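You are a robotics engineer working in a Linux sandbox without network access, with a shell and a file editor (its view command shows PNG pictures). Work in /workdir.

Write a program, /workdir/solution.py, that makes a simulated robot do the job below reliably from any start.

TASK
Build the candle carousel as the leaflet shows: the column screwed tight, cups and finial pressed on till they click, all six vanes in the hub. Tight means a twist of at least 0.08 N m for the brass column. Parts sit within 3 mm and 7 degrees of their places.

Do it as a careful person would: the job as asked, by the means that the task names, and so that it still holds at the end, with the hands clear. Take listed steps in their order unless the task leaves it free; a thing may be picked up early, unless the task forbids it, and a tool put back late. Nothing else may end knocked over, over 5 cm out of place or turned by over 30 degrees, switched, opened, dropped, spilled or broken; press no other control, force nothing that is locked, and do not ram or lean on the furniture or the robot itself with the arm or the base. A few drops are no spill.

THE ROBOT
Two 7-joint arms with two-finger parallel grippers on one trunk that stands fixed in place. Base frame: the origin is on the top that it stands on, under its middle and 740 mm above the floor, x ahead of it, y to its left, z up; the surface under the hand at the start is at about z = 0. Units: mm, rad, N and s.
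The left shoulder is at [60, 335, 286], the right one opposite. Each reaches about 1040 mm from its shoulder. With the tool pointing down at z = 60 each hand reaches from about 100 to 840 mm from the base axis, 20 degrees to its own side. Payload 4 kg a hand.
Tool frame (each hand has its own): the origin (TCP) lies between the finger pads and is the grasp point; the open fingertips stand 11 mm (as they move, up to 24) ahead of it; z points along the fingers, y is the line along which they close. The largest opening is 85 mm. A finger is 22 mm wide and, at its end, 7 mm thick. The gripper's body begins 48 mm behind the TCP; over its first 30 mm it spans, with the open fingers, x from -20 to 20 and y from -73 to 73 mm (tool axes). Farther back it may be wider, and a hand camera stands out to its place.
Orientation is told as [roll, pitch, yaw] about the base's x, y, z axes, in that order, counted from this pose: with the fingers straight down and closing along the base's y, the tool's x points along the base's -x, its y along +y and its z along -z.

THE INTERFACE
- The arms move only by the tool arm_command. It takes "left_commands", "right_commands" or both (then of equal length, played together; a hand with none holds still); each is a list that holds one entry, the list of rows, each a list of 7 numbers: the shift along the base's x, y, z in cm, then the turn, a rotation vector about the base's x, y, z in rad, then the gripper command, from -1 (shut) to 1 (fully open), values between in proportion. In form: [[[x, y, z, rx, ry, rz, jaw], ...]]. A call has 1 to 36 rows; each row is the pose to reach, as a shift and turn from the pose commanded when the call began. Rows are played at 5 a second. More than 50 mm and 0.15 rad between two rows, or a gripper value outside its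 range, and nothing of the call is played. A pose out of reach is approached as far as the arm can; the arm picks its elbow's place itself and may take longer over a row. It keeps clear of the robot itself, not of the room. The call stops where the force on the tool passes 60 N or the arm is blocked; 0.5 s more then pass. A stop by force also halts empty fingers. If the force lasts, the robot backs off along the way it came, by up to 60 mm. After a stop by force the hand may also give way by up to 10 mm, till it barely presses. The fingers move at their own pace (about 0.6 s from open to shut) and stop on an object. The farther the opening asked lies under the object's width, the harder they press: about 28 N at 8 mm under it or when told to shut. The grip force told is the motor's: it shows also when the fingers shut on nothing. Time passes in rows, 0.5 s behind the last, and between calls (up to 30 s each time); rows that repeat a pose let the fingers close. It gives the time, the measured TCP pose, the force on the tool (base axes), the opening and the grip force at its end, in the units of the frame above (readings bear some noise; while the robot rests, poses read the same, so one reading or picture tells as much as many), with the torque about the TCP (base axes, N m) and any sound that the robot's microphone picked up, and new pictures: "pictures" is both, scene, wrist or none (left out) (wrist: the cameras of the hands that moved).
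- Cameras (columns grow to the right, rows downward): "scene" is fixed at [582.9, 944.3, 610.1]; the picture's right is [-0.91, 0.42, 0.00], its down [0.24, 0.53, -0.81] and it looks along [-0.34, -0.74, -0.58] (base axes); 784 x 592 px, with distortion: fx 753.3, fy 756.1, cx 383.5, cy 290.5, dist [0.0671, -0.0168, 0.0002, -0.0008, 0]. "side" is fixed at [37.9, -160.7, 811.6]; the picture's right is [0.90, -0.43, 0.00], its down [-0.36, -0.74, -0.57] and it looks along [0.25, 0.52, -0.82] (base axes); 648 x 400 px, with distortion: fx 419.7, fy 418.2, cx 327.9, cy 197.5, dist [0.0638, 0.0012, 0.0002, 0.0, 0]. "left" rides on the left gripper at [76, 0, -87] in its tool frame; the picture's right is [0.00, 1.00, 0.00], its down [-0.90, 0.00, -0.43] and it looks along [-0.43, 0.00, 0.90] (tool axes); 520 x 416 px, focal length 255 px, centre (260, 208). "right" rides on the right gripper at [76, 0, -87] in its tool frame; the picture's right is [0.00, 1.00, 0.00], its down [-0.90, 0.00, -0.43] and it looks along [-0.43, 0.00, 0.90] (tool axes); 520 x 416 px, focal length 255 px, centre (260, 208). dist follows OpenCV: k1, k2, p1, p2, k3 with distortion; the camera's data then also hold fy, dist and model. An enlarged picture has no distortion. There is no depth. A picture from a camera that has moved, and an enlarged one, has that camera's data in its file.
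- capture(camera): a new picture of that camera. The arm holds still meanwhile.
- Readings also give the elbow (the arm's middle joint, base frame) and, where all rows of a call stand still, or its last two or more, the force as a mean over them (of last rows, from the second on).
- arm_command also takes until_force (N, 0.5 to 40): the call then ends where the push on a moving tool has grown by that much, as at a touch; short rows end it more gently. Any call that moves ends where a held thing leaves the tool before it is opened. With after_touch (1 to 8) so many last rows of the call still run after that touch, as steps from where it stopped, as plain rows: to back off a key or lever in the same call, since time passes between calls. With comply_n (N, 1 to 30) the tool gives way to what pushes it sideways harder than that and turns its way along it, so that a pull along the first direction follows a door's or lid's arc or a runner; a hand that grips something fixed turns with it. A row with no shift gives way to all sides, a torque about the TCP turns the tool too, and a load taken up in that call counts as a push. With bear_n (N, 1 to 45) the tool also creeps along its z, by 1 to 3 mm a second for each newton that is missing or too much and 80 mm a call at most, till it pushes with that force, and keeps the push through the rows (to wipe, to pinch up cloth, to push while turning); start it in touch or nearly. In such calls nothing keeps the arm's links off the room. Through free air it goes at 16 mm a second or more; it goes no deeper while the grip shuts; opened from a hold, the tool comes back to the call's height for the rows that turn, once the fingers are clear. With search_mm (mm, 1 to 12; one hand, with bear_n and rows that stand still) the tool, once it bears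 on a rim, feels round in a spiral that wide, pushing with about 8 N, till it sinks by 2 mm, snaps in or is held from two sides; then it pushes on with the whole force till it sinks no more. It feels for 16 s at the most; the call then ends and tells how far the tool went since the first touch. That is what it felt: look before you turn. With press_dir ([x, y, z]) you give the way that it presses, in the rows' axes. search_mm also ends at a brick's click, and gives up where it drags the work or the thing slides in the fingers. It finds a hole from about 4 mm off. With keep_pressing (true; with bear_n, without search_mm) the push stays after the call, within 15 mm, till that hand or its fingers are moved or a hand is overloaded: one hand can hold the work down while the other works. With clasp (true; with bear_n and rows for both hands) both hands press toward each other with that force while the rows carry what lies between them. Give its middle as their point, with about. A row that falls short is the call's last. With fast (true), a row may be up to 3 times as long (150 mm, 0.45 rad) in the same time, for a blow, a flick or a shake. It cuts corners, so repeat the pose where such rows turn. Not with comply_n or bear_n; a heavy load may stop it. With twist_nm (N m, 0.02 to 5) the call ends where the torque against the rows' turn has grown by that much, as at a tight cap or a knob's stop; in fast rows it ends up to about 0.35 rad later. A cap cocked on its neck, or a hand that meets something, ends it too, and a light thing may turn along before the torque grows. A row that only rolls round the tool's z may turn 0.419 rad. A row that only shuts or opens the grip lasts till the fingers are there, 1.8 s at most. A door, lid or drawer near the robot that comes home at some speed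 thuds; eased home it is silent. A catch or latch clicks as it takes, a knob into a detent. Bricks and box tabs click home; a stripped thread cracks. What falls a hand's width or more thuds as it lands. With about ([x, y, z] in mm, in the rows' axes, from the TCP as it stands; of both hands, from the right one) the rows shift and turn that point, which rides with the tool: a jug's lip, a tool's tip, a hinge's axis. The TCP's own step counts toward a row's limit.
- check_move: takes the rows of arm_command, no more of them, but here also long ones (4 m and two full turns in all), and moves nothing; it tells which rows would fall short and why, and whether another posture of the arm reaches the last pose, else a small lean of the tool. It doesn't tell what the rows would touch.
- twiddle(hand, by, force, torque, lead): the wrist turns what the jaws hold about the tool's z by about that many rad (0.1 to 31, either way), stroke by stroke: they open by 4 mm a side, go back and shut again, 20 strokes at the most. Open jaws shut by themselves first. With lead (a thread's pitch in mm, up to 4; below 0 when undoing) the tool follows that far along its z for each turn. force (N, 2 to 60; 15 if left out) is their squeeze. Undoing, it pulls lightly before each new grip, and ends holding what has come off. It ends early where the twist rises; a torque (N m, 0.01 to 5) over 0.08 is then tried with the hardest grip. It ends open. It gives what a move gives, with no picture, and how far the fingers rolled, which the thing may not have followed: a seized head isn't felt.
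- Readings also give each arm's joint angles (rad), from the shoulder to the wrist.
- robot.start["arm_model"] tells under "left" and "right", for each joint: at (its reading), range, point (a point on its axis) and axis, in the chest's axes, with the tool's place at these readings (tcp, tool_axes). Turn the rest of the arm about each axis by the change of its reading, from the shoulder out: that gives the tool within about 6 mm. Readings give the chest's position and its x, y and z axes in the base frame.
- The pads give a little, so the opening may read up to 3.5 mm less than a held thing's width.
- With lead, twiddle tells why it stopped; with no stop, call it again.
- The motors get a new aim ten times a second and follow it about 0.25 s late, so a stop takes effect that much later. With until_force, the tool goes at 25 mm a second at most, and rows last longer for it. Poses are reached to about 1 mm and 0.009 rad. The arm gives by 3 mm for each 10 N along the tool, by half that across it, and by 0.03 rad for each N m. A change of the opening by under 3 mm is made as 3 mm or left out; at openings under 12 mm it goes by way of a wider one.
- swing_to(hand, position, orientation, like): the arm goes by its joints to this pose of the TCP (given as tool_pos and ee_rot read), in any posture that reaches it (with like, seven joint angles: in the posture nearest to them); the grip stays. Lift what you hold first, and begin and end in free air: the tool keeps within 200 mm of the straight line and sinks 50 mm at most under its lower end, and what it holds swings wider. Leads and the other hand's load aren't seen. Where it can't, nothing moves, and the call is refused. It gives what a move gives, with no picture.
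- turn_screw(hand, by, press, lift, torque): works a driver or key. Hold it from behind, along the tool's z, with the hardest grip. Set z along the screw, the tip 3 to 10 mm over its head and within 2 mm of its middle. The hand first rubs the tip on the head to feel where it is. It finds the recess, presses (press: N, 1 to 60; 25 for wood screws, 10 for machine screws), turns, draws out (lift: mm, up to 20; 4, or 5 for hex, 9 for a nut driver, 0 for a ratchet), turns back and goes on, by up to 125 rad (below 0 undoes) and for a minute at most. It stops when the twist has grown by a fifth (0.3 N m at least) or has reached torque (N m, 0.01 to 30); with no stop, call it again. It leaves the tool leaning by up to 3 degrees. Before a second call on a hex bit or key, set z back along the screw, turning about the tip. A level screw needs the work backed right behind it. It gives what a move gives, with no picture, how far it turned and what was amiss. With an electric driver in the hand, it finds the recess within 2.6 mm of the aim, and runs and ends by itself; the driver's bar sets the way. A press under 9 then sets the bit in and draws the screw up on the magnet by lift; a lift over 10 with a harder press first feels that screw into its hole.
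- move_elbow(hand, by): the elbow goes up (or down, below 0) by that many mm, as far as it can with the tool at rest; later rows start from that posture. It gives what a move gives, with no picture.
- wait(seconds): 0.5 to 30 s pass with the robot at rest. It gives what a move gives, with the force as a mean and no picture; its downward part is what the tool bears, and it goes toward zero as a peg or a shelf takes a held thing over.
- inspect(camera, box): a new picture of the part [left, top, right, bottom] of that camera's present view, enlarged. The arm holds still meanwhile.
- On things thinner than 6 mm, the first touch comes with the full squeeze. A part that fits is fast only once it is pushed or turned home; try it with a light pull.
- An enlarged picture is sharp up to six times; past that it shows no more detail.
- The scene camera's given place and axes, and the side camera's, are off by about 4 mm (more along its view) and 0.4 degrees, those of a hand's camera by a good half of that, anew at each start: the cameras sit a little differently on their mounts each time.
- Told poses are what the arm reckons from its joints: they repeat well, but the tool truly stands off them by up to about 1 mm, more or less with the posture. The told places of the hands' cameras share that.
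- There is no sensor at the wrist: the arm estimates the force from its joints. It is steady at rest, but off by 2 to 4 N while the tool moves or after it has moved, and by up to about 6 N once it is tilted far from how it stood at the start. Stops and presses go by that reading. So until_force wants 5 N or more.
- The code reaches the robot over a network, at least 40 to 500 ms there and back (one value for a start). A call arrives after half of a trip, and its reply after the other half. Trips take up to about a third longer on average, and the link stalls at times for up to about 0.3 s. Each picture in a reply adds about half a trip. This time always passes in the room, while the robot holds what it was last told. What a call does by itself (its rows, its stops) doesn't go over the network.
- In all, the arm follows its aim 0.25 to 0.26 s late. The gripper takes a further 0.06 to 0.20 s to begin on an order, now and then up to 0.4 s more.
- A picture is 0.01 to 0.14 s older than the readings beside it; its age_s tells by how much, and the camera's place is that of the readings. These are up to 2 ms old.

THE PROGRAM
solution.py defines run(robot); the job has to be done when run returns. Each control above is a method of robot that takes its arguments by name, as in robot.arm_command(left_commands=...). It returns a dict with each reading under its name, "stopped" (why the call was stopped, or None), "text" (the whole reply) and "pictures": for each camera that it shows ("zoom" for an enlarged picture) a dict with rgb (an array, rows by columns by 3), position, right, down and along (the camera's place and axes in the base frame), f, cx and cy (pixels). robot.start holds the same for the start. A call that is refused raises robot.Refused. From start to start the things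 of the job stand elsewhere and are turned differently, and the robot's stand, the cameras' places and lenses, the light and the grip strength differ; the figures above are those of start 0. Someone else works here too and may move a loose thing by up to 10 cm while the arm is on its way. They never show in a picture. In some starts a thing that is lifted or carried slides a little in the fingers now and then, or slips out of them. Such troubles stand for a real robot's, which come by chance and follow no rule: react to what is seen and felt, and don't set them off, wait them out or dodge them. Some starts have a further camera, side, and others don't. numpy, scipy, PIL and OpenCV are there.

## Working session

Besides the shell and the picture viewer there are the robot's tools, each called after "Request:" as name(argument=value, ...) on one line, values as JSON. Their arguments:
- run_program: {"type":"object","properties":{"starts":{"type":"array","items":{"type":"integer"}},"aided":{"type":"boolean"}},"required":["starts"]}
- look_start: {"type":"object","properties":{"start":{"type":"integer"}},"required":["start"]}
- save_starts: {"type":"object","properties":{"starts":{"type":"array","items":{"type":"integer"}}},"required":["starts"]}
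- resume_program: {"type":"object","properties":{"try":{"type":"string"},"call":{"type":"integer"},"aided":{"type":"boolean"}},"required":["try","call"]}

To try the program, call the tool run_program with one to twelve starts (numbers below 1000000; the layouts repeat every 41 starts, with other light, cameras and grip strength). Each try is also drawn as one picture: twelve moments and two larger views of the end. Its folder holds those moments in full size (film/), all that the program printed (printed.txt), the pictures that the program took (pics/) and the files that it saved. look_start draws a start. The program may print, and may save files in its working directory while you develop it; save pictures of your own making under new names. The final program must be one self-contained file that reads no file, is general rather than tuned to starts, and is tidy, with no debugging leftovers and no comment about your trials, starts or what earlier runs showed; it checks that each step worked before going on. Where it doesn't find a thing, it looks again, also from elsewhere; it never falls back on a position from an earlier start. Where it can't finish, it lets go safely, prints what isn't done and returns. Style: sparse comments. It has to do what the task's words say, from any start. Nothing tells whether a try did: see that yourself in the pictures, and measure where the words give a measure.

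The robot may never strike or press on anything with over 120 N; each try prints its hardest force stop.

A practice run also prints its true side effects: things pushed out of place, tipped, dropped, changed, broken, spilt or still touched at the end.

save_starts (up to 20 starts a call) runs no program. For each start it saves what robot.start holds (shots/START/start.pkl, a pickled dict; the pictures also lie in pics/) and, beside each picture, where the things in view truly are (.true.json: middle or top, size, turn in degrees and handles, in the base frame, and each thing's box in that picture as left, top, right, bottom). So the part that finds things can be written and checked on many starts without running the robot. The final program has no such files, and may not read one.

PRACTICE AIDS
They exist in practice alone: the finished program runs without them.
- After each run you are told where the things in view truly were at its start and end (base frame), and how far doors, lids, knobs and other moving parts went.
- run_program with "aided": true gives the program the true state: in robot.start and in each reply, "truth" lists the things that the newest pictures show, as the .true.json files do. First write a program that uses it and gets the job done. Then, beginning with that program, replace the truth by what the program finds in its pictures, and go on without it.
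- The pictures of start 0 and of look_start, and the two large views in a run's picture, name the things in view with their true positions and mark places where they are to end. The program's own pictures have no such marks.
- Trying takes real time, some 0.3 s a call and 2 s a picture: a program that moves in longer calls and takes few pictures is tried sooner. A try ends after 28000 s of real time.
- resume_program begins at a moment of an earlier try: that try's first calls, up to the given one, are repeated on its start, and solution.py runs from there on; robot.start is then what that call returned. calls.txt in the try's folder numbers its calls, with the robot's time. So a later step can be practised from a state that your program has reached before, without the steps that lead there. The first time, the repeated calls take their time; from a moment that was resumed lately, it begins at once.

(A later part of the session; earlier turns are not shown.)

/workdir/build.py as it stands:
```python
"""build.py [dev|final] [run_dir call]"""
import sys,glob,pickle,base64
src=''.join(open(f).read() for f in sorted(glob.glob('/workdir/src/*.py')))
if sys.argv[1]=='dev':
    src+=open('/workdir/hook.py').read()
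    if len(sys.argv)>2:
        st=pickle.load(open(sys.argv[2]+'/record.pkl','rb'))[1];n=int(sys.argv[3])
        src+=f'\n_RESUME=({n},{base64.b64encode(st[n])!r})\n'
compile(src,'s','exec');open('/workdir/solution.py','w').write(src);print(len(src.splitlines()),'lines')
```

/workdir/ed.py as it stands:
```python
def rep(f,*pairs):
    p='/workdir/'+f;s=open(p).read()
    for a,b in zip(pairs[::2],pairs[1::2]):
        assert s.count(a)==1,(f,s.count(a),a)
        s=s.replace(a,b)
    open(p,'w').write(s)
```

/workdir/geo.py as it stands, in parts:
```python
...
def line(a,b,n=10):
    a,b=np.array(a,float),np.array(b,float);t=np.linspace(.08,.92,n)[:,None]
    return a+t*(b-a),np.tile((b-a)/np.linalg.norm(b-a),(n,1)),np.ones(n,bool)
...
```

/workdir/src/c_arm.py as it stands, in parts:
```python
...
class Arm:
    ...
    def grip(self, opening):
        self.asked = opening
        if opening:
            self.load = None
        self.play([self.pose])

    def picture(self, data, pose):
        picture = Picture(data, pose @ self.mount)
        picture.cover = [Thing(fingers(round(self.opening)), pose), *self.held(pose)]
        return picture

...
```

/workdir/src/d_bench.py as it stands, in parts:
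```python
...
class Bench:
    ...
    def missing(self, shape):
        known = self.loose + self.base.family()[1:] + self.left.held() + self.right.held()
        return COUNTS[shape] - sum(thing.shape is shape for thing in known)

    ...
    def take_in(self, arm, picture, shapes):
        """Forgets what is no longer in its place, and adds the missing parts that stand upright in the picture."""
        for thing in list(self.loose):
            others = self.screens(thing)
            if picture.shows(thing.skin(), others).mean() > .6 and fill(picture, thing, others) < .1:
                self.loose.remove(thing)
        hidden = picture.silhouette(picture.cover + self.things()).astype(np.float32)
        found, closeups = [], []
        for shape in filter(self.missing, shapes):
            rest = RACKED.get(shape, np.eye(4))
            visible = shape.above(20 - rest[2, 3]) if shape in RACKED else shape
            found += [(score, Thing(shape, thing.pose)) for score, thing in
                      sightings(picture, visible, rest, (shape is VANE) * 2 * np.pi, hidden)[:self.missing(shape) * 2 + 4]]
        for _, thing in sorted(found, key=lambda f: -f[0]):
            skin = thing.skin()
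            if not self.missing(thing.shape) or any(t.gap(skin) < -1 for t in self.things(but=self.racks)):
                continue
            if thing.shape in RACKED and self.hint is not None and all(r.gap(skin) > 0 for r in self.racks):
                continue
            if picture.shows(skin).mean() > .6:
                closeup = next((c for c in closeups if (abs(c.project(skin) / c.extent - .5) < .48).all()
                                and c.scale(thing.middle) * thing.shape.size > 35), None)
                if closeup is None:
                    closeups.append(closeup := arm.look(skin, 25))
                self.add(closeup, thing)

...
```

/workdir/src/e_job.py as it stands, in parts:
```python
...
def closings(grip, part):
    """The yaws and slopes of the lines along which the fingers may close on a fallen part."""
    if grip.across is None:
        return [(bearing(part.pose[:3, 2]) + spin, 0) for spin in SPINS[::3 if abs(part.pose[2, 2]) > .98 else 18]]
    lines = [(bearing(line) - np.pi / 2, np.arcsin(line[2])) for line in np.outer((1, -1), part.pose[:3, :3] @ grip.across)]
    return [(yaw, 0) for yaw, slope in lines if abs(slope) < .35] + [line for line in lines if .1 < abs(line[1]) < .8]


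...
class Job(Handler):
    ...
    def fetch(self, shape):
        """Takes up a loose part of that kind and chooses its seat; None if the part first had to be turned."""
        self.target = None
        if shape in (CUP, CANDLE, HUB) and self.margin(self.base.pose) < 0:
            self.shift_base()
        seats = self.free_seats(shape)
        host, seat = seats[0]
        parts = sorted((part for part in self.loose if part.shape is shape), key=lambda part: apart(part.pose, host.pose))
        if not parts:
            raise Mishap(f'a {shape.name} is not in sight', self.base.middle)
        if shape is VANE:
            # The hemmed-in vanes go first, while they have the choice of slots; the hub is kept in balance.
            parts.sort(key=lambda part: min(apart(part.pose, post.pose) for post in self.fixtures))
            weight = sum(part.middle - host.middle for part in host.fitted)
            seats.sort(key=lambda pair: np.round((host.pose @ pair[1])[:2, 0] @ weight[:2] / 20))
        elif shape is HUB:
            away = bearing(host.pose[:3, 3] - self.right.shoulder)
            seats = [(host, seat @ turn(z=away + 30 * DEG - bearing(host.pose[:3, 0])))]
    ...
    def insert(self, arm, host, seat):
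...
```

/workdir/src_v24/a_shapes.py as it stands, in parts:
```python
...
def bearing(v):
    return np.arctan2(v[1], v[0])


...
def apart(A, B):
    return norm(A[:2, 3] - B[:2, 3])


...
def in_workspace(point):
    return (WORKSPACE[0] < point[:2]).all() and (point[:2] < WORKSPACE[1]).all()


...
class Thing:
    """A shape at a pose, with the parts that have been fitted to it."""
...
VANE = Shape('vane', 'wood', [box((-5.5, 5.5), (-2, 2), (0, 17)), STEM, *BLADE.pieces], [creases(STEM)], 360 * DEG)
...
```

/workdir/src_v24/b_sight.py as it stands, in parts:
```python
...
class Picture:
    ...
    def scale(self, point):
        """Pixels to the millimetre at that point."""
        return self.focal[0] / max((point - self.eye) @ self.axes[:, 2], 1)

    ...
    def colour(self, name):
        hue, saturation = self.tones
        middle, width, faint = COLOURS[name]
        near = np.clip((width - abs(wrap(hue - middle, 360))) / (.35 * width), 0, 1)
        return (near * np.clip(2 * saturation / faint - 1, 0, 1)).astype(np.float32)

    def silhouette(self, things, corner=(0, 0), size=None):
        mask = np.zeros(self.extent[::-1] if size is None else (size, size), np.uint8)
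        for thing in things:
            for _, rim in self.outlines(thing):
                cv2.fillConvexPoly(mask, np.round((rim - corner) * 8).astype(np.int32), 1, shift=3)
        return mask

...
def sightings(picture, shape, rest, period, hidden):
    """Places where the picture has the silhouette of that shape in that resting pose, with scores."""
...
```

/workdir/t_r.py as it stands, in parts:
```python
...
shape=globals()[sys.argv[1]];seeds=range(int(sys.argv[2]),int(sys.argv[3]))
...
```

```bash
cd /workdir; cat src/a_shapes.py
```

```text
"""Builds the candle carousel: column, cups, candles, hub, finial, vanes.

Every part is a union of convex pieces. The same model serves to find the part by its
colour, to measure it by its edges, and to keep the hands clear of it. Units: mm, rad, N.
"""
from collections import namedtuple
from contextlib import suppress
from functools import cached_property, lru_cache
from itertools import chain, islice, product, takewhile

import cv2
import numpy as np
from numpy.linalg import inv, norm
from scipy.ndimage import map_coordinates
from scipy.spatial import ConvexHull, cKDTree
from scipy.spatial.transform import Rotation

DEG = np.pi / 180
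UP = np.array([0., 0., 1.])
FAR = 25
WORKSPACE = np.array([[-150, -150], [800, 800]])


# ---------------------------------------------------------------- poses

def frame(origin=(0, 0, 0), axes=np.eye(3)):
    T = np.eye(4)
    T[:3, :3], T[:3, 3] = axes, origin
    return T


def shift(x=0, y=0, z=0):
    return frame((x, y, z))


def turn(x=0, y=0, z=0):
    return frame(axes=Rotation.from_rotvec([x, y, z]).as_matrix())


def apply(T, points):
    return np.asarray(points, float) @ T[:3, :3].T + T[:3, 3]


def unit(v):
    return v / (norm(v, axis=-1, keepdims=True) + 1e-12)


def wrap(angle, period=2 * np.pi):
    return (angle + period / 2) % period - period / 2


def bearing(v):
    return np.arctan2(v[1], v[0])


def tilt(T):
    return np.arccos(np.clip(T[2, 2], -1, 1))


def apart(A, B):
    return norm(A[:2, 3] - B[:2, 3])


def between(a, b):
    """The shortest rotation vector that takes direction a to direction b."""
    axis = np.cross(a, b)
    return unit(axis) * np.arctan2(norm(axis), a @ b)


def on_table(T):
    return shift(*T[:2, 3]) @ turn(z=bearing(T[:3, 0]))


def in_workspace(point):
    return (WORKSPACE[0] < point[:2]).all() and (point[:2] < WORKSPACE[1]).all()


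FINGERS_DOWN = turn(y=np.pi)


# ---------------------------------------------------------------- shapes

def ring(radius, z, count=None):
    a = np.linspace(0, 2 * np.pi, count or int(11 * np.sqrt(radius)) + 4, endpoint=False)
    return np.c_[radius * np.cos(a), radius * np.sin(a), np.full(len(a), z)]


def lathe(*profile):
    count = len(ring(max(r for r, _ in profile), 0))
    return np.vstack([ring(r, z, count) for r, z in profile])


def box(xs, ys, zs):
    return np.array(list(product(xs, ys, zs)), float)


def loop(points):
    points = np.asarray(points, float)
    return np.stack([points, np.roll(points, -1, 0)], 1)


def creases(corners):
    """The twelve edges of a box."""
    return np.array([corners[[i, i | bit]] for i in range(8) for bit in (1, 2, 4) if not i & bit])


def along(segments, lengths, step):
    """Evenly spaced points on segments, and the segment that each lies on."""
    ends = np.cumsum(lengths)
    s = np.arange(step / 2, ends[-1], step)
    k = np.searchsorted(ends, s)
    t = ((ends[k] - s) / lengths[k])[:, None]
    return segments[k, 0] * t + segments[k, 1] * (1 - t), k


class Shape:
    """Convex pieces, and the lines that show on them besides their outlines."""

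    def __init__(self, name, colour, pieces, lines=(), period=0):
        self.name, self.colour, self.pieces, self.period = name, colour, pieces, period
        self.lines = np.concatenate([np.zeros((0, 2, 3)), *lines])
        self.planes = [np.unique(ConvexHull(p).equations.round(4), axis=0) for p in pieces]
        self.corners = np.vstack(pieces)
        self.low, self.high = self.corners.min(0), self.corners.max(0)
        self.middle = (self.low + self.high) / 2
        self.size = norm(self.corners - self.middle, axis=1).max()

    def gap(self, points):
        """How far the points lie outside; an underestimate near corners."""
        return np.min([(points @ p[:, :3].T + p[:, 3]).max(1) for p in self.planes], 0)

    @lru_cache(None)
    def skin(self):
        step = max(3, self.size / 11)
        grid = box(*[np.linspace(a, b, int((b - a) / step) + 2) for a, b in zip(self.low, self.high)])
        gap = self.gap(grid)
        outline = self.corners[np.unique((self.corners / 3).round(), axis=0, return_index=True)[1]]
        for piece in self.pieces:
            edges = piece[ConvexHull(piece).simplices[:, :2]]
            outline = np.vstack([outline, along(edges, norm(edges[:, 0] - edges[:, 1], axis=1), step)[0]])
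        points = np.vstack([outline, grid[(gap < .1) & (gap > -step)]])
        return points[np.unique((points / step).round(), axis=0, return_index=True)[1]]

    @lru_cache(None)
    def above(self, z):
        return Shape(self.name, self.colour, [np.maximum(p, (-np.inf, -np.inf, z)) for p in self.pieces])

    def hides(self, points, eye):
        hidden = np.zeros(len(points), bool)
        points = points + 1.8 * unit(eye - points)
        for planes in self.planes:
            height = points @ planes[:, :3].T + planes[:, 3] + .3
            rate = (eye - points) @ planes[:, :3].T + 1e-9
            cross = -height / rate
            enter = np.where(rate < 0, cross, 0).max(1)
            leave = np.where(rate > 0, cross, 1).min(1)
            hidden |= np.maximum(enter, 0) < leave
        return hidden


class Thing:
    """A shape at a pose, with the parts that have been fitted to it."""
    doubt = 0  # how unsure its height and tilt are, up to 1

    def __init__(self, shape, pose):
        self.shape, self.pose, self.fitted = shape, pose, []

    @property
    def middle(self):
        return apply(self.pose, self.shape.middle)

    def corners(self):
        return apply(self.pose, self.shape.corners)

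    def bottom(self):
        return self.corners()[:, 2].min()

    def skin(self):
        return apply(self.pose, self.shape.skin())

    def gap(self, points):
        local = apply(inv(self.pose), points)
        near = local[((local > self.shape.low - FAR) & (local < self.shape.high + FAR)).all(1)]
        return min(self.shape.gap(near).min(), FAR) if len(near) else FAR

    def hides(self, points, eye):
        back = inv(self.pose)
        return self.shape.hides(apply(back, points), apply(back, eye))

    def family(self, but=None):
        return [self] + [member for part in self.fitted if part.shape is not but for member in part.family(but)]

    def whole(self):
        """The thing and its fitted parts as one shape, without the hub, which turns by itself."""
        parts = [(inv(self.pose) @ member.pose, member.shape) for member in self.family(but=HUB)]
        return Thing(Shape(self.shape.name, self.shape.colour, [apply(T, p) for T, s in parts for p in s.pieces],
                           [apply(T, s.lines) for T, s in parts], self.shape.period), self.pose)

    def move_to(self, pose):
        change = pose @ inv(self.pose)
        for member in self.family():
            member.pose = change @ member.pose


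SOCKETS = [turn(z=k * 120 * DEG) @ shift(56.1, 0, 15) for k in range(3)]
SLOTS = [turn(z=k * 60 * DEG) @ shift(19, 0, 5) for k in range(6)]
SLOT_MOUTH = [(-6.75, -3.2, 17), (6.75, -3.2, 17), (6.75, 3.2, 17), (-6.75, 3.2, 17)]

BASE = Shape('base', 'green', [lathe((74.9, 0), (74.9, 19), (74.5, 19.9)), lathe((2.85, 20), (2.85, 30))],
             [loop(apply(s, ring(12.2, 4.9))) for s in SOCKETS], 120 * DEG)
COLUMN = Shape('column', 'gold', [lathe((14, 0), (14, 12), (7, 20.5)), lathe((7, 20.5), (7, 118)),
                                  lathe((2.5, 118), (2.5, 138), (.5, 141))],
               [loop(ring(14, 12)), loop(ring(7, 118))])
CUP = Shape('cup', 'gold', [lathe((11, 0), (11, 21.5)), lathe((14, 23.2), (14, 24))],
            [loop(ring(14, 24)), loop(ring(7.7, 24))])
CANDLE = Shape('candle', 'red', [lathe((6.5, 0), (6.5, 53), (3, 57))])
HUB = Shape('hub', 'red', [lathe((28, 0), (28, 22)), lathe((8, 22), (8, 27)), lathe((4, 27), (4, 34), (3, 35))],
            [loop(ring(28, 22)), loop(ring(8, 27))] + [loop(apply(s, SLOT_MOUTH)) for s in SLOTS], 60 * DEG)
FINIAL = Shape('finial', 'gold', [lathe((7.1, 0), (9.1, 3), (10.05, 7), (9.85, 11), (9.2, 16), (7.3, 21),
                                        (5, 26), (2.8, 30), (.6, 32))])
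STEM = box((-5.5, 36), (-2, 2), (17, 32))
PADDLE = np.vstack([ring(r, z, n) + (x, side * y, 0) for r, n, x, y in ((2, 8, 30, 7.55), (12.5, 32, 65.8, 5.1))
                    for side in (1, -1) for z in (-1, 1)])
BLADE = Shape('blade', 'wood', [apply(shift(z=25.2) @ turn(x=30 * DEG), PADDLE)])
VANE = Shape('vane', 'wood', [box((-5.5, 5.5), (-2, 2), (0, 17)), STEM, *BLADE.pieces], [creases(STEM)], 360 * DEG)
SHEET_FACE = turn(y=-30 * DEG)
SHEET = Shape('leaflet', None, [apply(SHEET_FACE, box((-1, 0), (-210, 210), (0, 305)))])
EASEL = Shape('leaflet', None, [np.vstack([box((-220, 1), (-212, 212), (0,)), box((-165,), (-212, 212), (288,))])])
PEDESTAL = Shape('pedestal', None, [lathe((52, 0), (52, 340))])
LOWER_ARM = Shape('arm', None, [box((-45, 45), (-45, 45), (0, 300))])


# how parts rest on a flat top: a round part's tilts in degrees, and what is down in a vane's own frame
REST_TILTS = {COLUMN: (0, 93.8), CUP: (0, 82.6, 180), CANDLE: (0, 90), HUB: (0, 90, 152.5), FINIAL: (0, 110.8)}
VANE_RESTS = unit(np.array([(-.193, .981, 0), (-.193, -.981, 0), (0, -.731, .682)]))


def to_rest(thing):
    """The least turn that lets the part rest on a flat top."""
    rests = VANE_RESTS if thing.shape is VANE else [
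        apply(turn(z=bearing(-thing.pose[2])) @ turn(y=-angle * DEG), -UP) for angle in REST_TILTS[thing.shape]]
    return min((between(thing.pose[:3, :3] @ down, -UP) for down in rests), key=norm)


def rack(first, last):
    """The wooden rack under parts that stand from one place to the other."""
    shape = Shape('rack', 'wood', [box((-16, norm(last - first) + 16), (-15, 15), (0, 20))])
    return Thing(shape, shift(*first[:2]) @ turn(z=bearing(last - first)))


def pad_tip(opening):
    """How far the fingertips stand ahead of the TCP."""
    return 24.2 + 57.15 * (np.sqrt(1 - (opening / 114.3 - .103) ** 2) - .9947)


def pad_sides(opening):
    """The light sides of the pads, which face the hand's camera."""
    tip, half = pad_tip(opening), opening / 2
    return Shape('pads', None, [box((10.99, 11), (s * (half + 1.62), s * (half + 6.65)), (tip - 38.2, tip - 4.1))
                                for s in (1, -1)])


@lru_cache(None)
def fingers(opening):
    tip, half = pad_tip(opening), opening / 2
    pieces = [box((-20, 20), (-20, 20), (-75, -48))]
    for s in (1, -1):
        pad = [box((-11, 11), (s * half, s * (half + 6.7)), (tip - 38, tip))]
        back = [box((-8, 8), (s * (half + 6), s * (half + 13)), (tip - 6.5,)),
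                box((-14, 14), (s * (half + 6), s * (half + 21)), (tip - 42,))]
        links = [box((-20, 20), (s * (half + 3), s * (half + 30)), (tip - 47, tip - 42)),
                 box((-20, 20), (s * 5, s * (65 + half / 5)), (-75, -60))]
        pieces += [np.vstack(part) for part in (pad, back, links)]
    return Shape('fingers', None, pieces)


@lru_cache(None)
def hand(opening, filled=False):
    """The hand up to the wrist; if filled, with the space that the pads shut on."""
    between_pads = [box((-11, 11), (-opening / 2 - 1, opening / 2 + 1), (-48, pad_tip(opening)))] * filled
    body = [box((-32, 32), (-50, 50), (-100, -72)), box((-56, 42), (-42, 42), (-150, -85)),
            box((40, 98), (-16, 16), (-120, -83)), box((-50, 80), (-50, 50), (-175, -145)),
            box((-55, 55), (-55, 55), (-330, -175))]
    return Shape('hand', None, fingers(opening).pieces + between_pads + body)
```

```bash
cd /workdir; cat src/b_sight.py
```

```text
# ---------------------------------------------------------------- pictures

# hue, its spread, and the saturation from which a pixel counts in full
COLOURS = {'green': (148, 40, .12), 'red': (3, 20, .45), 'gold': (47, 16, .5), 'wood': (36, 14, .26)}


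def camera_pose(data):
    axes = np.array([data['right'], data['down'], data['along']], float).T
    return frame(data['position'], Rotation.from_matrix(axes).as_matrix())


class Picture:
    def __init__(self, data, pose=None):
        self.rgb = np.asarray(data['rgb'], np.float32)
        pose = camera_pose(data) if pose is None else pose
        self.eye, self.axes = pose[:3, 3], pose[:3, :3]
        self.focal = np.array([data['f'], data.get('fy', data['f'])], float)
        self.centre = np.array([data['cx'], data['cy']], float) - .5
        self.extent = np.array(self.rgb.shape[1::-1])
        if np.any(data.get('dist', 0)):
            K = frame(axes=np.diag([*self.focal, 1]))[:3, :3]
            K[:2, 2] = self.centre
            self.rgb = cv2.undistort(self.rgb, K, np.asarray(data['dist'], float))
        self.cover = []

    def project(self, points):
        local = (np.asarray(points, float) - self.eye) @ self.axes
        return self.centre + self.focal * local[..., :2] / np.maximum(local[..., 2:], 1)

    def rays(self, pixels):
        flat = (np.asarray(pixels, float) - self.centre) / self.focal
        return np.concatenate([flat, np.ones_like(flat[..., :1])], -1) @ self.axes.T

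    def at_height(self, pixels, z):
        rays = self.rays(pixels)
        return self.eye + rays * (z - self.eye[2]) / np.minimum(rays[..., 2:], -1e-3)

    def scale(self, point):
        """Pixels to the millimetre at that point."""
        return self.focal[0] / max((point - self.eye) @ self.axes[:, 2], 1)

    def reach(self, thing, mm):
        """How many pixels an edge may be off; more on a large thing."""
        return max(1.5, round(mm * max(1, thing.shape.size / 55) * self.scale(thing.middle), 1))

    def shows(self, points, others=(), margin=3):
        pixels = self.project(points)
        seen = ((pixels > margin) & (pixels < self.extent - 1 - margin)).all(1)
        for thing in [*self.cover, *others]:
            seen[seen] = ~thing.hides(points[seen], self.eye)
        return seen

    @cached_property
    def edgels(self):
        """Edge points to a fraction of a pixel, in a tree over place and direction."""
        smooth = cv2.GaussianBlur(self.rgb, (0, 0), 1.3)
        gx, gy = (cv2.Sobel(smooth, cv2.CV_32F, *order, scale=1 / 8) for order in ((1, 0), (0, 1)))
        xx, xy, yy = (gx * gx).sum(2), (gx * gy).sum(2), (gy * gy).sum(2)
        angle = np.arctan2(2 * xy, xx - yy) / 2
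        strength = np.sqrt((xx + yy + np.hypot(2 * xy, xx - yy)) / 2)
        strength /= np.sqrt(cv2.GaussianBlur(self.rgb.mean(2), (0, 0), 12) + 15)
        level = strength * 200 / max(np.percentile(strength, 35), 1e-2)
        dx, dy = (np.clip(level * part(angle), -3e4, 3e4).astype(np.int16) for part in (np.cos, np.sin))
        rows, cols = np.nonzero(cv2.Canny(dx, dy, 440, 760, L2gradient=True))
        a = angle[rows, cols]
        normals, places = np.c_[np.cos(a), np.sin(a)], np.c_[cols, rows].astype(float)
        back, here, ahead = (map_coordinates(strength, (places + k * normals).T[::-1], order=1) for k in (-1, 0, 1))
        places += normals * np.clip((back - ahead) / np.minimum(2 * (back - 2 * here + ahead), -1e-9), -1, 1)[:, None]
        return places, np.c_[np.cos(2 * a), np.sin(2 * a)]

    @lru_cache(8)
    def tree(self, reach):
        places, senses = self.edgels
        return cKDTree(np.c_[places / reach, senses * 1.4])

    def match(self, pixels, normals, reach):
        """How well edges of the right direction lie within reach (0 to 1), and which."""
        senses = np.stack([normals[..., 0] ** 2 - normals[..., 1] ** 2, 2 * normals.prod(-1)], -1)
        senses = np.broadcast_to(senses, pixels.shape)
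        miss, index = self.tree(reach).query(np.concatenate([pixels / reach, senses * 1.4], -1),
                                             distance_upper_bound=1)
        return 1 - np.minimum(miss, 1) ** 2, index

    @cached_property
    def tones(self):
        """Hue in degrees and saturation, against the grey of the table."""
        logs = np.log(cv2.GaussianBlur(self.rgb, (0, 0), .7) + 8)
        red, blue = logs[..., 0] - logs[..., 1], logs[..., 2] - logs[..., 1]
        chroma = red - blue / 2 - .866j * blue
        grey = np.append(chroma[abs(chroma) < .14], 0)
        chroma -= np.median(grey.real) + 1j * np.median(grey.imag)
        return np.angle(chroma, deg=True), abs(chroma)

    @lru_cache(8)
    def colour(self, name):
        hue, saturation = self.tones
        middle, width, faint = COLOURS[name]
        near = np.clip((width - abs(wrap(hue - middle, 360))) / (.35 * width), 0, 1)
        return (near * np.clip(2 * saturation / faint - 1, 0, 1)).astype(np.float32)

    def silhouette(self, things, corner=(0, 0), size=None):
        mask = np.zeros(self.extent[::-1] if size is None else (size, size), np.uint8)
        for thing in things:
            for _, rim in self.outlines(thing):
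                cv2.fillConvexPoly(mask, np.round((rim - corner) * 8).astype(np.int32), 1, shift=3)
        return mask

    def outlines(self, thing):
        for piece in thing.shape.pieces:
            pixels = self.project(apply(thing.pose, piece)).astype(np.float32)
            order = cv2.convexHull(pixels, returnPoints=False)[:, 0]
            yield piece[order], pixels[order]

    def edges(self, thing, others=(), step=4):
        """Points on the thing's visible edges, in its own frame, and their normals in the picture."""
        segments = np.concatenate([thing.shape.lines] + [loop(rim) for rim, _ in self.outlines(thing)])
        spans = np.diff(self.project(apply(thing.pose, segments)), axis=1)[:, 0]
        lengths = norm(spans, axis=1) + 1e-9
        points, k = along(segments, lengths, max(min(step, lengths.sum() / 150), lengths.sum() / 900))
        seen = self.shows(apply(thing.pose, points), [thing, *others])
        return points[seen], unit(spans[k][seen])[:, ::-1] * [1, -1]


def nudge(thing, change, axes=np.eye(3)):
    """The thing shifted along the axes and turned about its middle."""
    about = frame(thing.middle, axes)
    return Thing(thing.shape, about @ shift(*change[:3]) @ turn(*change[3:]) @ inv(about) @ thing.pose)


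def agreement(picture, thing, others=()):
    """The share of the thing's edges that the picture bears out."""
    points, normals = picture.edges(thing, others)
    fit, _ = picture.match(picture.project(apply(thing.pose, points)), normals, picture.reach(thing, .6))
    return fit.sum() / (len(points) + 10)


def sweep(picture, thing, others, spread, axes):
    """The best pose on a grid of shifts and turns."""
    step = max(max(spread[:3]) / 8, .5)
    steps = [step] * 3 + [2 * step / thing.shape.size] * 3
    ranges = [np.arange(-int(s / d), int(s / d) + 1) * d for s, d in zip(spread, steps)]
    grid, best = box(*ranges[:3]), (-1, None)
    reach = max(2, round(1.2 * step * picture.scale(thing.middle)))
    for rotation in box(*ranges[3:]):
        turned = nudge(thing, [0, 0, 0, *rotation], axes)
        points, normals = picture.edges(turned, others, 8)
        keep = slice(None, None, len(points) // 150 + 1)
        pixels = picture.project(apply(turned.pose, points[keep]) + (grid @ axes.T)[:, None])
        score = picture.match(pixels, normals[keep], reach)[0].sum(1) / (len(points[keep]) + 10)
        score *= 1 - .1 * norm(grid, axis=1) / (max(spread[:3]) + 1) - .2 * norm(rotation)
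        if score.max() > best[0]:
            best = score.max(), nudge(turned, [*grid[score.argmax()], 0, 0, 0], axes)
    return best[1]


def refine(pictures, thing, others, sigma, axes=np.eye(3), reaches=(1.6, 1.1, .8, .6, .6)):
    """The thing moved so that its edges lie best on those of the pictures."""
    change, sigma = np.zeros(6), np.maximum(sigma, 1e-5)
    steps = np.diag([.1] * 3 + [.002] * 3)
    for reach in reaches:
        rows, sides = [np.diag(1 / sigma)], [-change / sigma]
        now, *nudged = [nudge(thing, change + step, axes) for step in (0, *steps)]
        for picture in pictures:
            points, normals = picture.edges(now, others)
            pixels = picture.project(apply(now.pose, points))
            fit, index = picture.match(pixels, normals, max(2, picture.reach(thing, reach)))
            points, normals, pixels, index, fit = (v[fit > 0] for v in (points, normals, pixels, index, fit))
            slopes = [((picture.project(apply(t.pose, points)) - pixels) * normals).sum(1) for t in nudged]
            weight = fit / (.6 * picture.scale(thing.middle)) * np.sqrt(60 / max(len(fit), 60))
            rows.append(np.array(slopes).T / steps.sum(1) * weight[:, None])
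            sides.append(((picture.edgels[0][index] - pixels) * normals).sum(1) * weight)
        change += np.linalg.lstsq(np.vstack(rows), np.concatenate(sides), rcond=None)[0]
    return nudge(thing, change, axes)


def measure(picture, thing, others=(), spread=(5, 5, 0, 0, 0, .12), sigma=(5, 5, 0, 0, 0, .2), axes=np.eye(3)):
    """The thing's pose fitted to the picture, and how well it agrees.

    The search goes as far as spread in each shift and turn; sigma tells how freely they then give.
    """
    shape, level = thing.shape, np.array([1, 1, 1, 1, 1, 0])
    round_on = thing.shape.period < np.pi and abs(thing.pose[:3, 2] @ axes[:, 2]) > .99
    found = sweep(picture, thing, others, spread * level if round_on else spread, axes)
    if round_on and shape.period and spread[5] > 1:
        found = refine([picture], found, others, sigma * level, axes, (1.6, 1))
        turns = np.arange(-shape.period / 2, shape.period / 2, 2 * DEG)
        found = max((Thing(shape, found.pose @ turn(z=a)) for a in turns), key=lambda t: agreement(picture, t, others))
    found = refine([picture], found, others, sigma * level if round_on and not shape.period else sigma, axes)
    return found.pose, agreement(picture, found, others)


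def fill(picture, thing, others=()):
    """The share of the thing's visible area that has its colour."""
    in_front = [other for other in others if other.hides(thing.skin(), picture.eye).any()]
    area = picture.silhouette([thing]) > picture.silhouette(picture.cover + in_front)
    return (picture.colour(thing.shape.colour)[area].sum() + 5) / (area.sum() + 10)


def sightings(picture, shape, rest, period, hidden):
    """Places where the picture has the silhouette of that shape in that resting pose, with scores."""
    colour = picture.colour(shape.colour) * (1 - hidden)
    height = apply(rest, shape.middle)[2]
    centred = shift(*-apply(rest, shape.middle)[:2]) @ rest
    cell = int(np.clip(shape.size * picture.focal[0] / picture.eye[2] / 2, 8, 40))
    coarse = cv2.blur(colour, (cell, cell))[cell // 2::cell, cell // 2::cell]
    found = []
    for seed in np.argwhere(coarse > .15)[:, ::-1] * cell + cell // 2:
        ground = picture.at_height(seed, height)
        if not in_workspace(ground):
            continue
        half = int(shape.size * picture.scale(ground) * 1.4) + 5
        size, span = 2 * half + 1, 2 * (half + cell // 2 + 1) + 1
        patch = cv2.getRectSubPix(colour + .25 * hidden, (span, span), tuple(map(float, seed)))
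        best = (0,)
        for yaw in np.arange(0, period, 10 * DEG) if period else [0]:
            pose = shift(*ground[:2]) @ turn(z=yaw) @ centred
            inside = picture.silhouette([Thing(shape, pose)], seed - half, size).astype(np.float32)
            border = cv2.dilate(inside, np.ones((7, 7))) - inside
            scores = cv2.matchTemplate(patch, inside / (inside.sum() + 1) - border / (border.sum() + 1), cv2.TM_CCORR)
            _, score, _, place = cv2.minMaxLoc(scores)
            if score > best[0]:
                moved = picture.at_height(seed + place - (span - size) / 2, height) - ground
                best = (score, Thing(shape, shift(*moved) @ pose))
        if best[0] > .4:
            found.append(best)
    distinct = []
    for score, thing in sorted(found, key=lambda f: -f[0]):
        if all(norm(thing.middle - other.middle) > min(12, shape.size) for _, other in distinct):
            distinct.append((score, thing))
    return distinct


def evidence(picture, shape, known):
    """How much each pixel speaks for or against a part of that kind besides the known things."""
    kin = ('gold', 'wood') if shape.colour in ('gold', 'wood') else (shape.colour,)
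    alike = picture.silhouette(picture.cover + [t for t in known if t.shape.colour in (None, *kin)])
    rim = 2 * int(picture.focal[0] / 160) + 1
    cost = .35 - .25 * picture.silhouette(known)
    return np.float32((picture.colour(shape.colour) * (.65 + cost) - cost) * (1 - cv2.dilate(alike, np.ones((rim, rim)))))


def patches(picture, shape, known):
    """The middles of the patches that might be such a part, in pixels."""
    mask = cv2.morphologyEx(np.uint8(evidence(picture, shape, known) > .1), cv2.MORPH_CLOSE, np.ones((3, 3)))
    _, _, stats, middles = cv2.connectedComponentsWithStats(mask)
    found = []
    for (_, _, width, height, area), middle in zip(stats[1:], middles[1:]):
        ground = picture.at_height(middle, 10)
        scale = picture.scale(ground)
        if in_workspace(ground) and area > 7 * shape.size * scale ** 2 and max(width, height) < 4.5 * shape.size * scale:
            found.append(middle)
    return found


def triangulate(first, pixels_a, second, pixels_b):
    """Where the rays through the pixels of two pictures meet, and by how much they miss each other."""
    a, b = unit(first.rays(pixels_a)), unit(second.rays(pixels_b))
    across, step = np.cross(a, b), second.eye - first.eye
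    depth = (np.cross(step, b) * across).sum(1) / ((across ** 2).sum(1) + 1e-9)
    return first.eye + a * depth[:, None], abs(unit(across) @ step)


def free_fit(pictures, shape, middle, known):
    """The pose of a part that lies anyhow round that point, from several pictures, and how well it agrees."""
    weights = [evidence(picture, shape, known) / picture.scale(middle) ** 2 for picture in pictures]
    others = [t for t in known if norm(t.middle - middle) < 200]

    def covers(thing):
        return sum(w[picture.silhouette([thing]) > 0].sum() for picture, w in zip(pictures, weights))

    def climb(thing):
        best = covers(thing)
        for step in (6, 6, 4, 4, 2.5, 1.5, 1):
            for change in np.diag([step] * 3 + [1.5 * step / shape.size] * 3):
                for trial in (nudge(thing, change), nudge(thing, -change)):
                    if trial.bottom() > min(-3, thing.bottom()) and (score := covers(trial)) > best:
                        best, thing = score, trial
        return thing

    def best_starts(attitudes, count):
        starts = [Thing(shape, shift(*middle) @ turn(z=yaw * DEG) @ attitude @ shift(*-shape.skin().mean(0)))
                  for yaw, attitude in product(range(0, 360, 15), attitudes)]
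        distinct, axes = [], slice(0 if shape is VANE else 2, 3)
        for thing in sorted(starts, key=covers, reverse=True):
            if len(distinct) < count and all(norm(thing.pose[:3, axes] - t.pose[:3, axes]) > .6 for t in distinct):
                distinct.append(nudge(thing, [0, 0, max(0, -thing.bottom()), 0, 0, 0]))
        return distinct

    if shape is VANE:
        starts = best_starts([turn(y=p * DEG) @ turn(x=r * DEG) for p in (-30, 0, 30) for r in range(0, 360, 30)], 14)
        starts += best_starts([turn(*between(down, -UP)) for down in VANE_RESTS] + [np.eye(4)], 6)
    else:
        starts = best_starts([turn(y=pitch * DEG) for pitch in range(0, 181, 30)], 16)
    climbed = [climb(thing) for thing in starts]
    most = max(1, *map(covers, climbed))

    def polish(pose, reaches=(3, 3, 2, 2, 1.4, 1, .7, .6)):
        thing = refine(pictures, Thing(shape, pose), others, (3, 3, 3, .3, .3, .3), reaches=reaches)
        agrees = np.mean([agreement(picture, thing, others) for picture in pictures])
        return agrees + .3 * covers(thing) / most + min(0, thing.bottom() + 2.5) / 30, agrees, thing

    # A part that is turned over looks much the same, so the best fits are tried that way too.
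    pivot = shift(36, 0, 24.5) if shape is VANE else shift(*shape.middle)
    flips = [turn(x=k * np.pi / 2) for k in (range(4) if shape is VANE else (0, 2))] + [turn(y=np.pi), turn(z=np.pi)]
    fits = sorted((polish(thing.pose) for thing in climbed), key=lambda fit: -fit[0])
    fits += [polish(fit[2].pose @ pivot @ flip @ inv(pivot)) for fit in fits[:4] for flip in flips]
    ray = unit(middle - np.mean([picture.eye for picture in pictures], 0))
    for _ in range(2):
        best = max(fits, key=lambda fit: fit[0])
        steps = np.r_[2.5 * best[2].pose[:3, :3].T, [4 * ray, 8 * ray]]
        fits = [best] + [polish(shift(*step) @ best[2].pose, (1.6, 1.4, 1, .7, .6)) for step in (*steps, *-steps)]
    _, agrees, thing = max(fits, key=lambda fit: fit[0])
    return thing, agrees


def find_leaflet(pictures):
    """The leaning leaflet, as a sheet that is brighter than what is round it; None if there is no such."""
    greys = [np.where(p.silhouette(p.cover), np.nan, np.log(p.rgb.mean(2) + 8)) for p in pictures]

    def best(places, yaws, band):
        rims = [apply(SHEET_FACE, [(0, -y, 200), (0, -y, z), (0, 0, z), (0, y, z), (0, y, 200)])
                for y, z in ((210 - band, band), (210 + band, -band))]
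        rims = np.array([np.linspace(rim[:-1], rim[1:], 12).reshape(-1, 3) for rim in rims])
        scores = np.zeros((len(yaws), len(places)))
        for (k, yaw), (picture, grey) in product(enumerate(yaws), zip(pictures, greys)):
            pixels = picture.project(apply(turn(z=yaw), rims) + places[:, None, None])
            inside, outside = map_coordinates(grey, pixels.T[::-1], order=0, cval=np.nan).transpose(1, 0, 2)
            scores[k] += np.nansum(np.clip(inside - outside, -.2, .2), 0)
        k, i = np.unravel_index(scores.argmax(), scores.shape)
        return places[i], yaws[k]

    facing = bearing(-pictures[0].axes[:, 2])
    place, yaw = best(box(*[range(*ends, 14) for ends in WORKSPACE.T], [0]), facing + np.arange(-60, 61, 4) * DEG, 16)
    place, yaw = best(place + box(range(-21, 22, 3), range(-21, 22, 3), [0]), yaw + np.arange(-6, 7) * DEG, 4)
    sheet = refine(pictures, Thing(SHEET, shift(*place) @ turn(z=yaw)), (), (3, 3, 0, 0, 0, .02), reaches=(1, .8, .6))
    if sorted(agreement(picture, sheet) for picture in pictures)[-2] > .25:
        return Thing(EASEL, sheet.pose)
```

```bash
cd /workdir; awk 'length>120{print FILENAME":"FNR": "length}' src/*.py; python build.py final; python - <<'EOF'
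import ast,re,collections
src=open('/workdir/solution.py').read()
t=ast.parse(src)
names=collections.Counter(re.findall(r'[A-Za-z_]\w*',src))
for n in ast.walk(t):
    if isinstance(n,(ast.FunctionDef,ast.ClassDef)) and names[n.name]<2: print('unused def',n.name)
    if isinstance(n,ast.Name) and isinstance(n.ctx,ast.Store) and names[n.id]<2: print('unused var',n.id)
    if isinstance(n,ast.alias) and names[(n.asname or n.name)]<2: print('unused import',n.name)
    if isinstance(n,ast.FunctionDef):
        loads={x.id for x in ast.walk(n) if isinstance(x,ast.Name) and isinstance(x.ctx,ast.Load)}
        for a in n.args.args:
            if a.arg not in loads and a.arg!='self': print('unused arg',n.name,a.arg)
        for x in ast.walk(n):
            if isinstance(x,ast.Name) and isinstance(x.ctx,ast.Store) and x.id not in loads and x.id!='_': print('unused local',n.name,x.id)
EOF
grep -n "dist'" solution.py; grep -n "Picture(" solution.py; grep -n "def \(set_down\|exits\)" solution.py
```

```text
src/b_sight.py:241: 122
src/b_sight.py:252: 121
src/d_bench.py:191: 123
src/e_job.py:37: 124
src/e_job.py:527: 122
1881 lines
unused def run
306:        if np.any(data.get('dist', 0)):
309:            self.rgb = cv2.undistort(self.rgb, K, np.asarray(data['dist'], float))
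829:        picture = Picture(data, pose @ self.mount)
921:        def exits(pose, width, most=9):
1321:    def set_down(self, arm, tool, height):
```

```bash
cd /workdir; cat > /tmp/e.py <<'EOF'
import sys; sys.path.insert(0,'/workdir')
from ed import rep
rep('src/b_sight.py', """    rim = 2 * int(picture.focal[0] / 160) + 1
    cost = .35 - .25 * picture.silhouette(known)
    return np.float32((picture.colour(shape.colour) * (.65 + cost) - cost) * (1 - cv2.dilate(alike, np.ones((rim, rim)))))
""", """    rim = 2 * int(picture.focal[0] / 160) + 1
    cost, free = .35 - .25 * picture.silhouette(known), 1 - cv2.dilate(alike, np.ones((rim, rim)))
    return np.float32((picture.colour(shape.colour) * (.65 + cost) - cost) * free)
""", """        scale = picture.scale(ground)
        if in_workspace(ground) and area > 7 * shape.size * scale ** 2 and max(width, height) < 4.5 * shape.size * scale:
""", """        scale = picture.scale(ground)
        if in_workspace(ground) and area / scale ** 2 > 7 * shape.size and max(width, height) / scale < 4.5 * shape.size:
""".replace("if in_workspace(ground) and area / scale ** 2 > 7 * shape.size and max(width, height) / scale < 4.5 * shape.size:", "sized = area > 7 * shape.size * scale ** 2 and max(width, height) < 4.5 * shape.size * scale\n        if sized and in_workspace(ground):"))
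rep('src/d_bench.py', """            found += [(score, Thing(shape, thing.pose)) for score, thing in
                      sightings(picture, visible, rest, (shape is VANE) * 2 * np.pi, hidden)[:self.missing(shape) * 2 + 4]]
""", """            sighted = sightings(picture, visible, rest, (shape is VANE) * 2 * np.pi, hidden)
            found += [(score, Thing(shape, thing.pose)) for score, thing in sighted[:self.missing(shape) * 2 + 4]]
""")
rep('src/e_job.py', """    lines = [(bearing(line) - np.pi / 2, np.arcsin(line[2])) for line in np.outer((1, -1), part.pose[:3, :3] @ grip.across)]
""", """    across = part.pose[:3, :3] @ grip.across
    lines = [(bearing(line) - np.pi / 2, np.arcsin(line[2])) for line in (across, -across)]
""", """        parts = sorted((part for part in self.loose if part.shape is shape), key=lambda part: apart(part.pose, host.pose))
        if not parts:
""", """        parts = [part for part in self.loose if part.shape is shape]
        parts.sort(key=lambda part: apart(part.pose, host.pose))
        if not parts:
""")
EOF
python /tmp/e.py; awk 'length>120{print FILENAME":"FNR": "length}' src/*.py; python build.py dev;  (timeout 400 python t_f.py 2 6 2>&1 | tail -12 | cut -c1-200) & (timeout 400 python t_r.py VANE 0 5 2>&1 | tail -12 | cut -c1-200); wait; cp -r src src_v25; python build.py final
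```

```text
2089 lines
0 rest 1 [258. 118.] gap 13 ok 3s PICK right t90 l7 y-178  [290.5 150.7 218.3] slants 47 47 shifte
1 rest 1 [202. 185.] gap 21 ok 3s PICK right t90 l0 y-145  [293.4 167.4 233.4] slants 45 45 shifte
2 rest 0 [216. 113.] gap 15 ok 4s PICK left t90 l41 y84  [214.1 195.  183.5] slants 52 52 shifte
3 rest 0 [197.  82.] gap 3 ok 3s PICK right t90 l0 y-33  [404.8 281.5 233.4] slants 45 45 shifte
4 rest 2 [270. 144.] gap 4 ok 3s PICK right t133 l0 y-52  [287.3 277.9 226.9] slants 66 66 shifte
2 the carousel is built lco0 lba0 lcu10 lcu10 lcu10 lca0 lca0 lca0 lhu10 lfi0 rva22 rva2 rva2 rva2 rva2 rva2 [320. 248.] 21s
6 the carousel is built lco0 lba0 lcu10 lcu10 lcu10 lca0 lca0 lca0 lhu0 lfi0 rva22 rva2 rva2 rva2 rva2 rva2 [320. 256.] 20s
1884 lines
```

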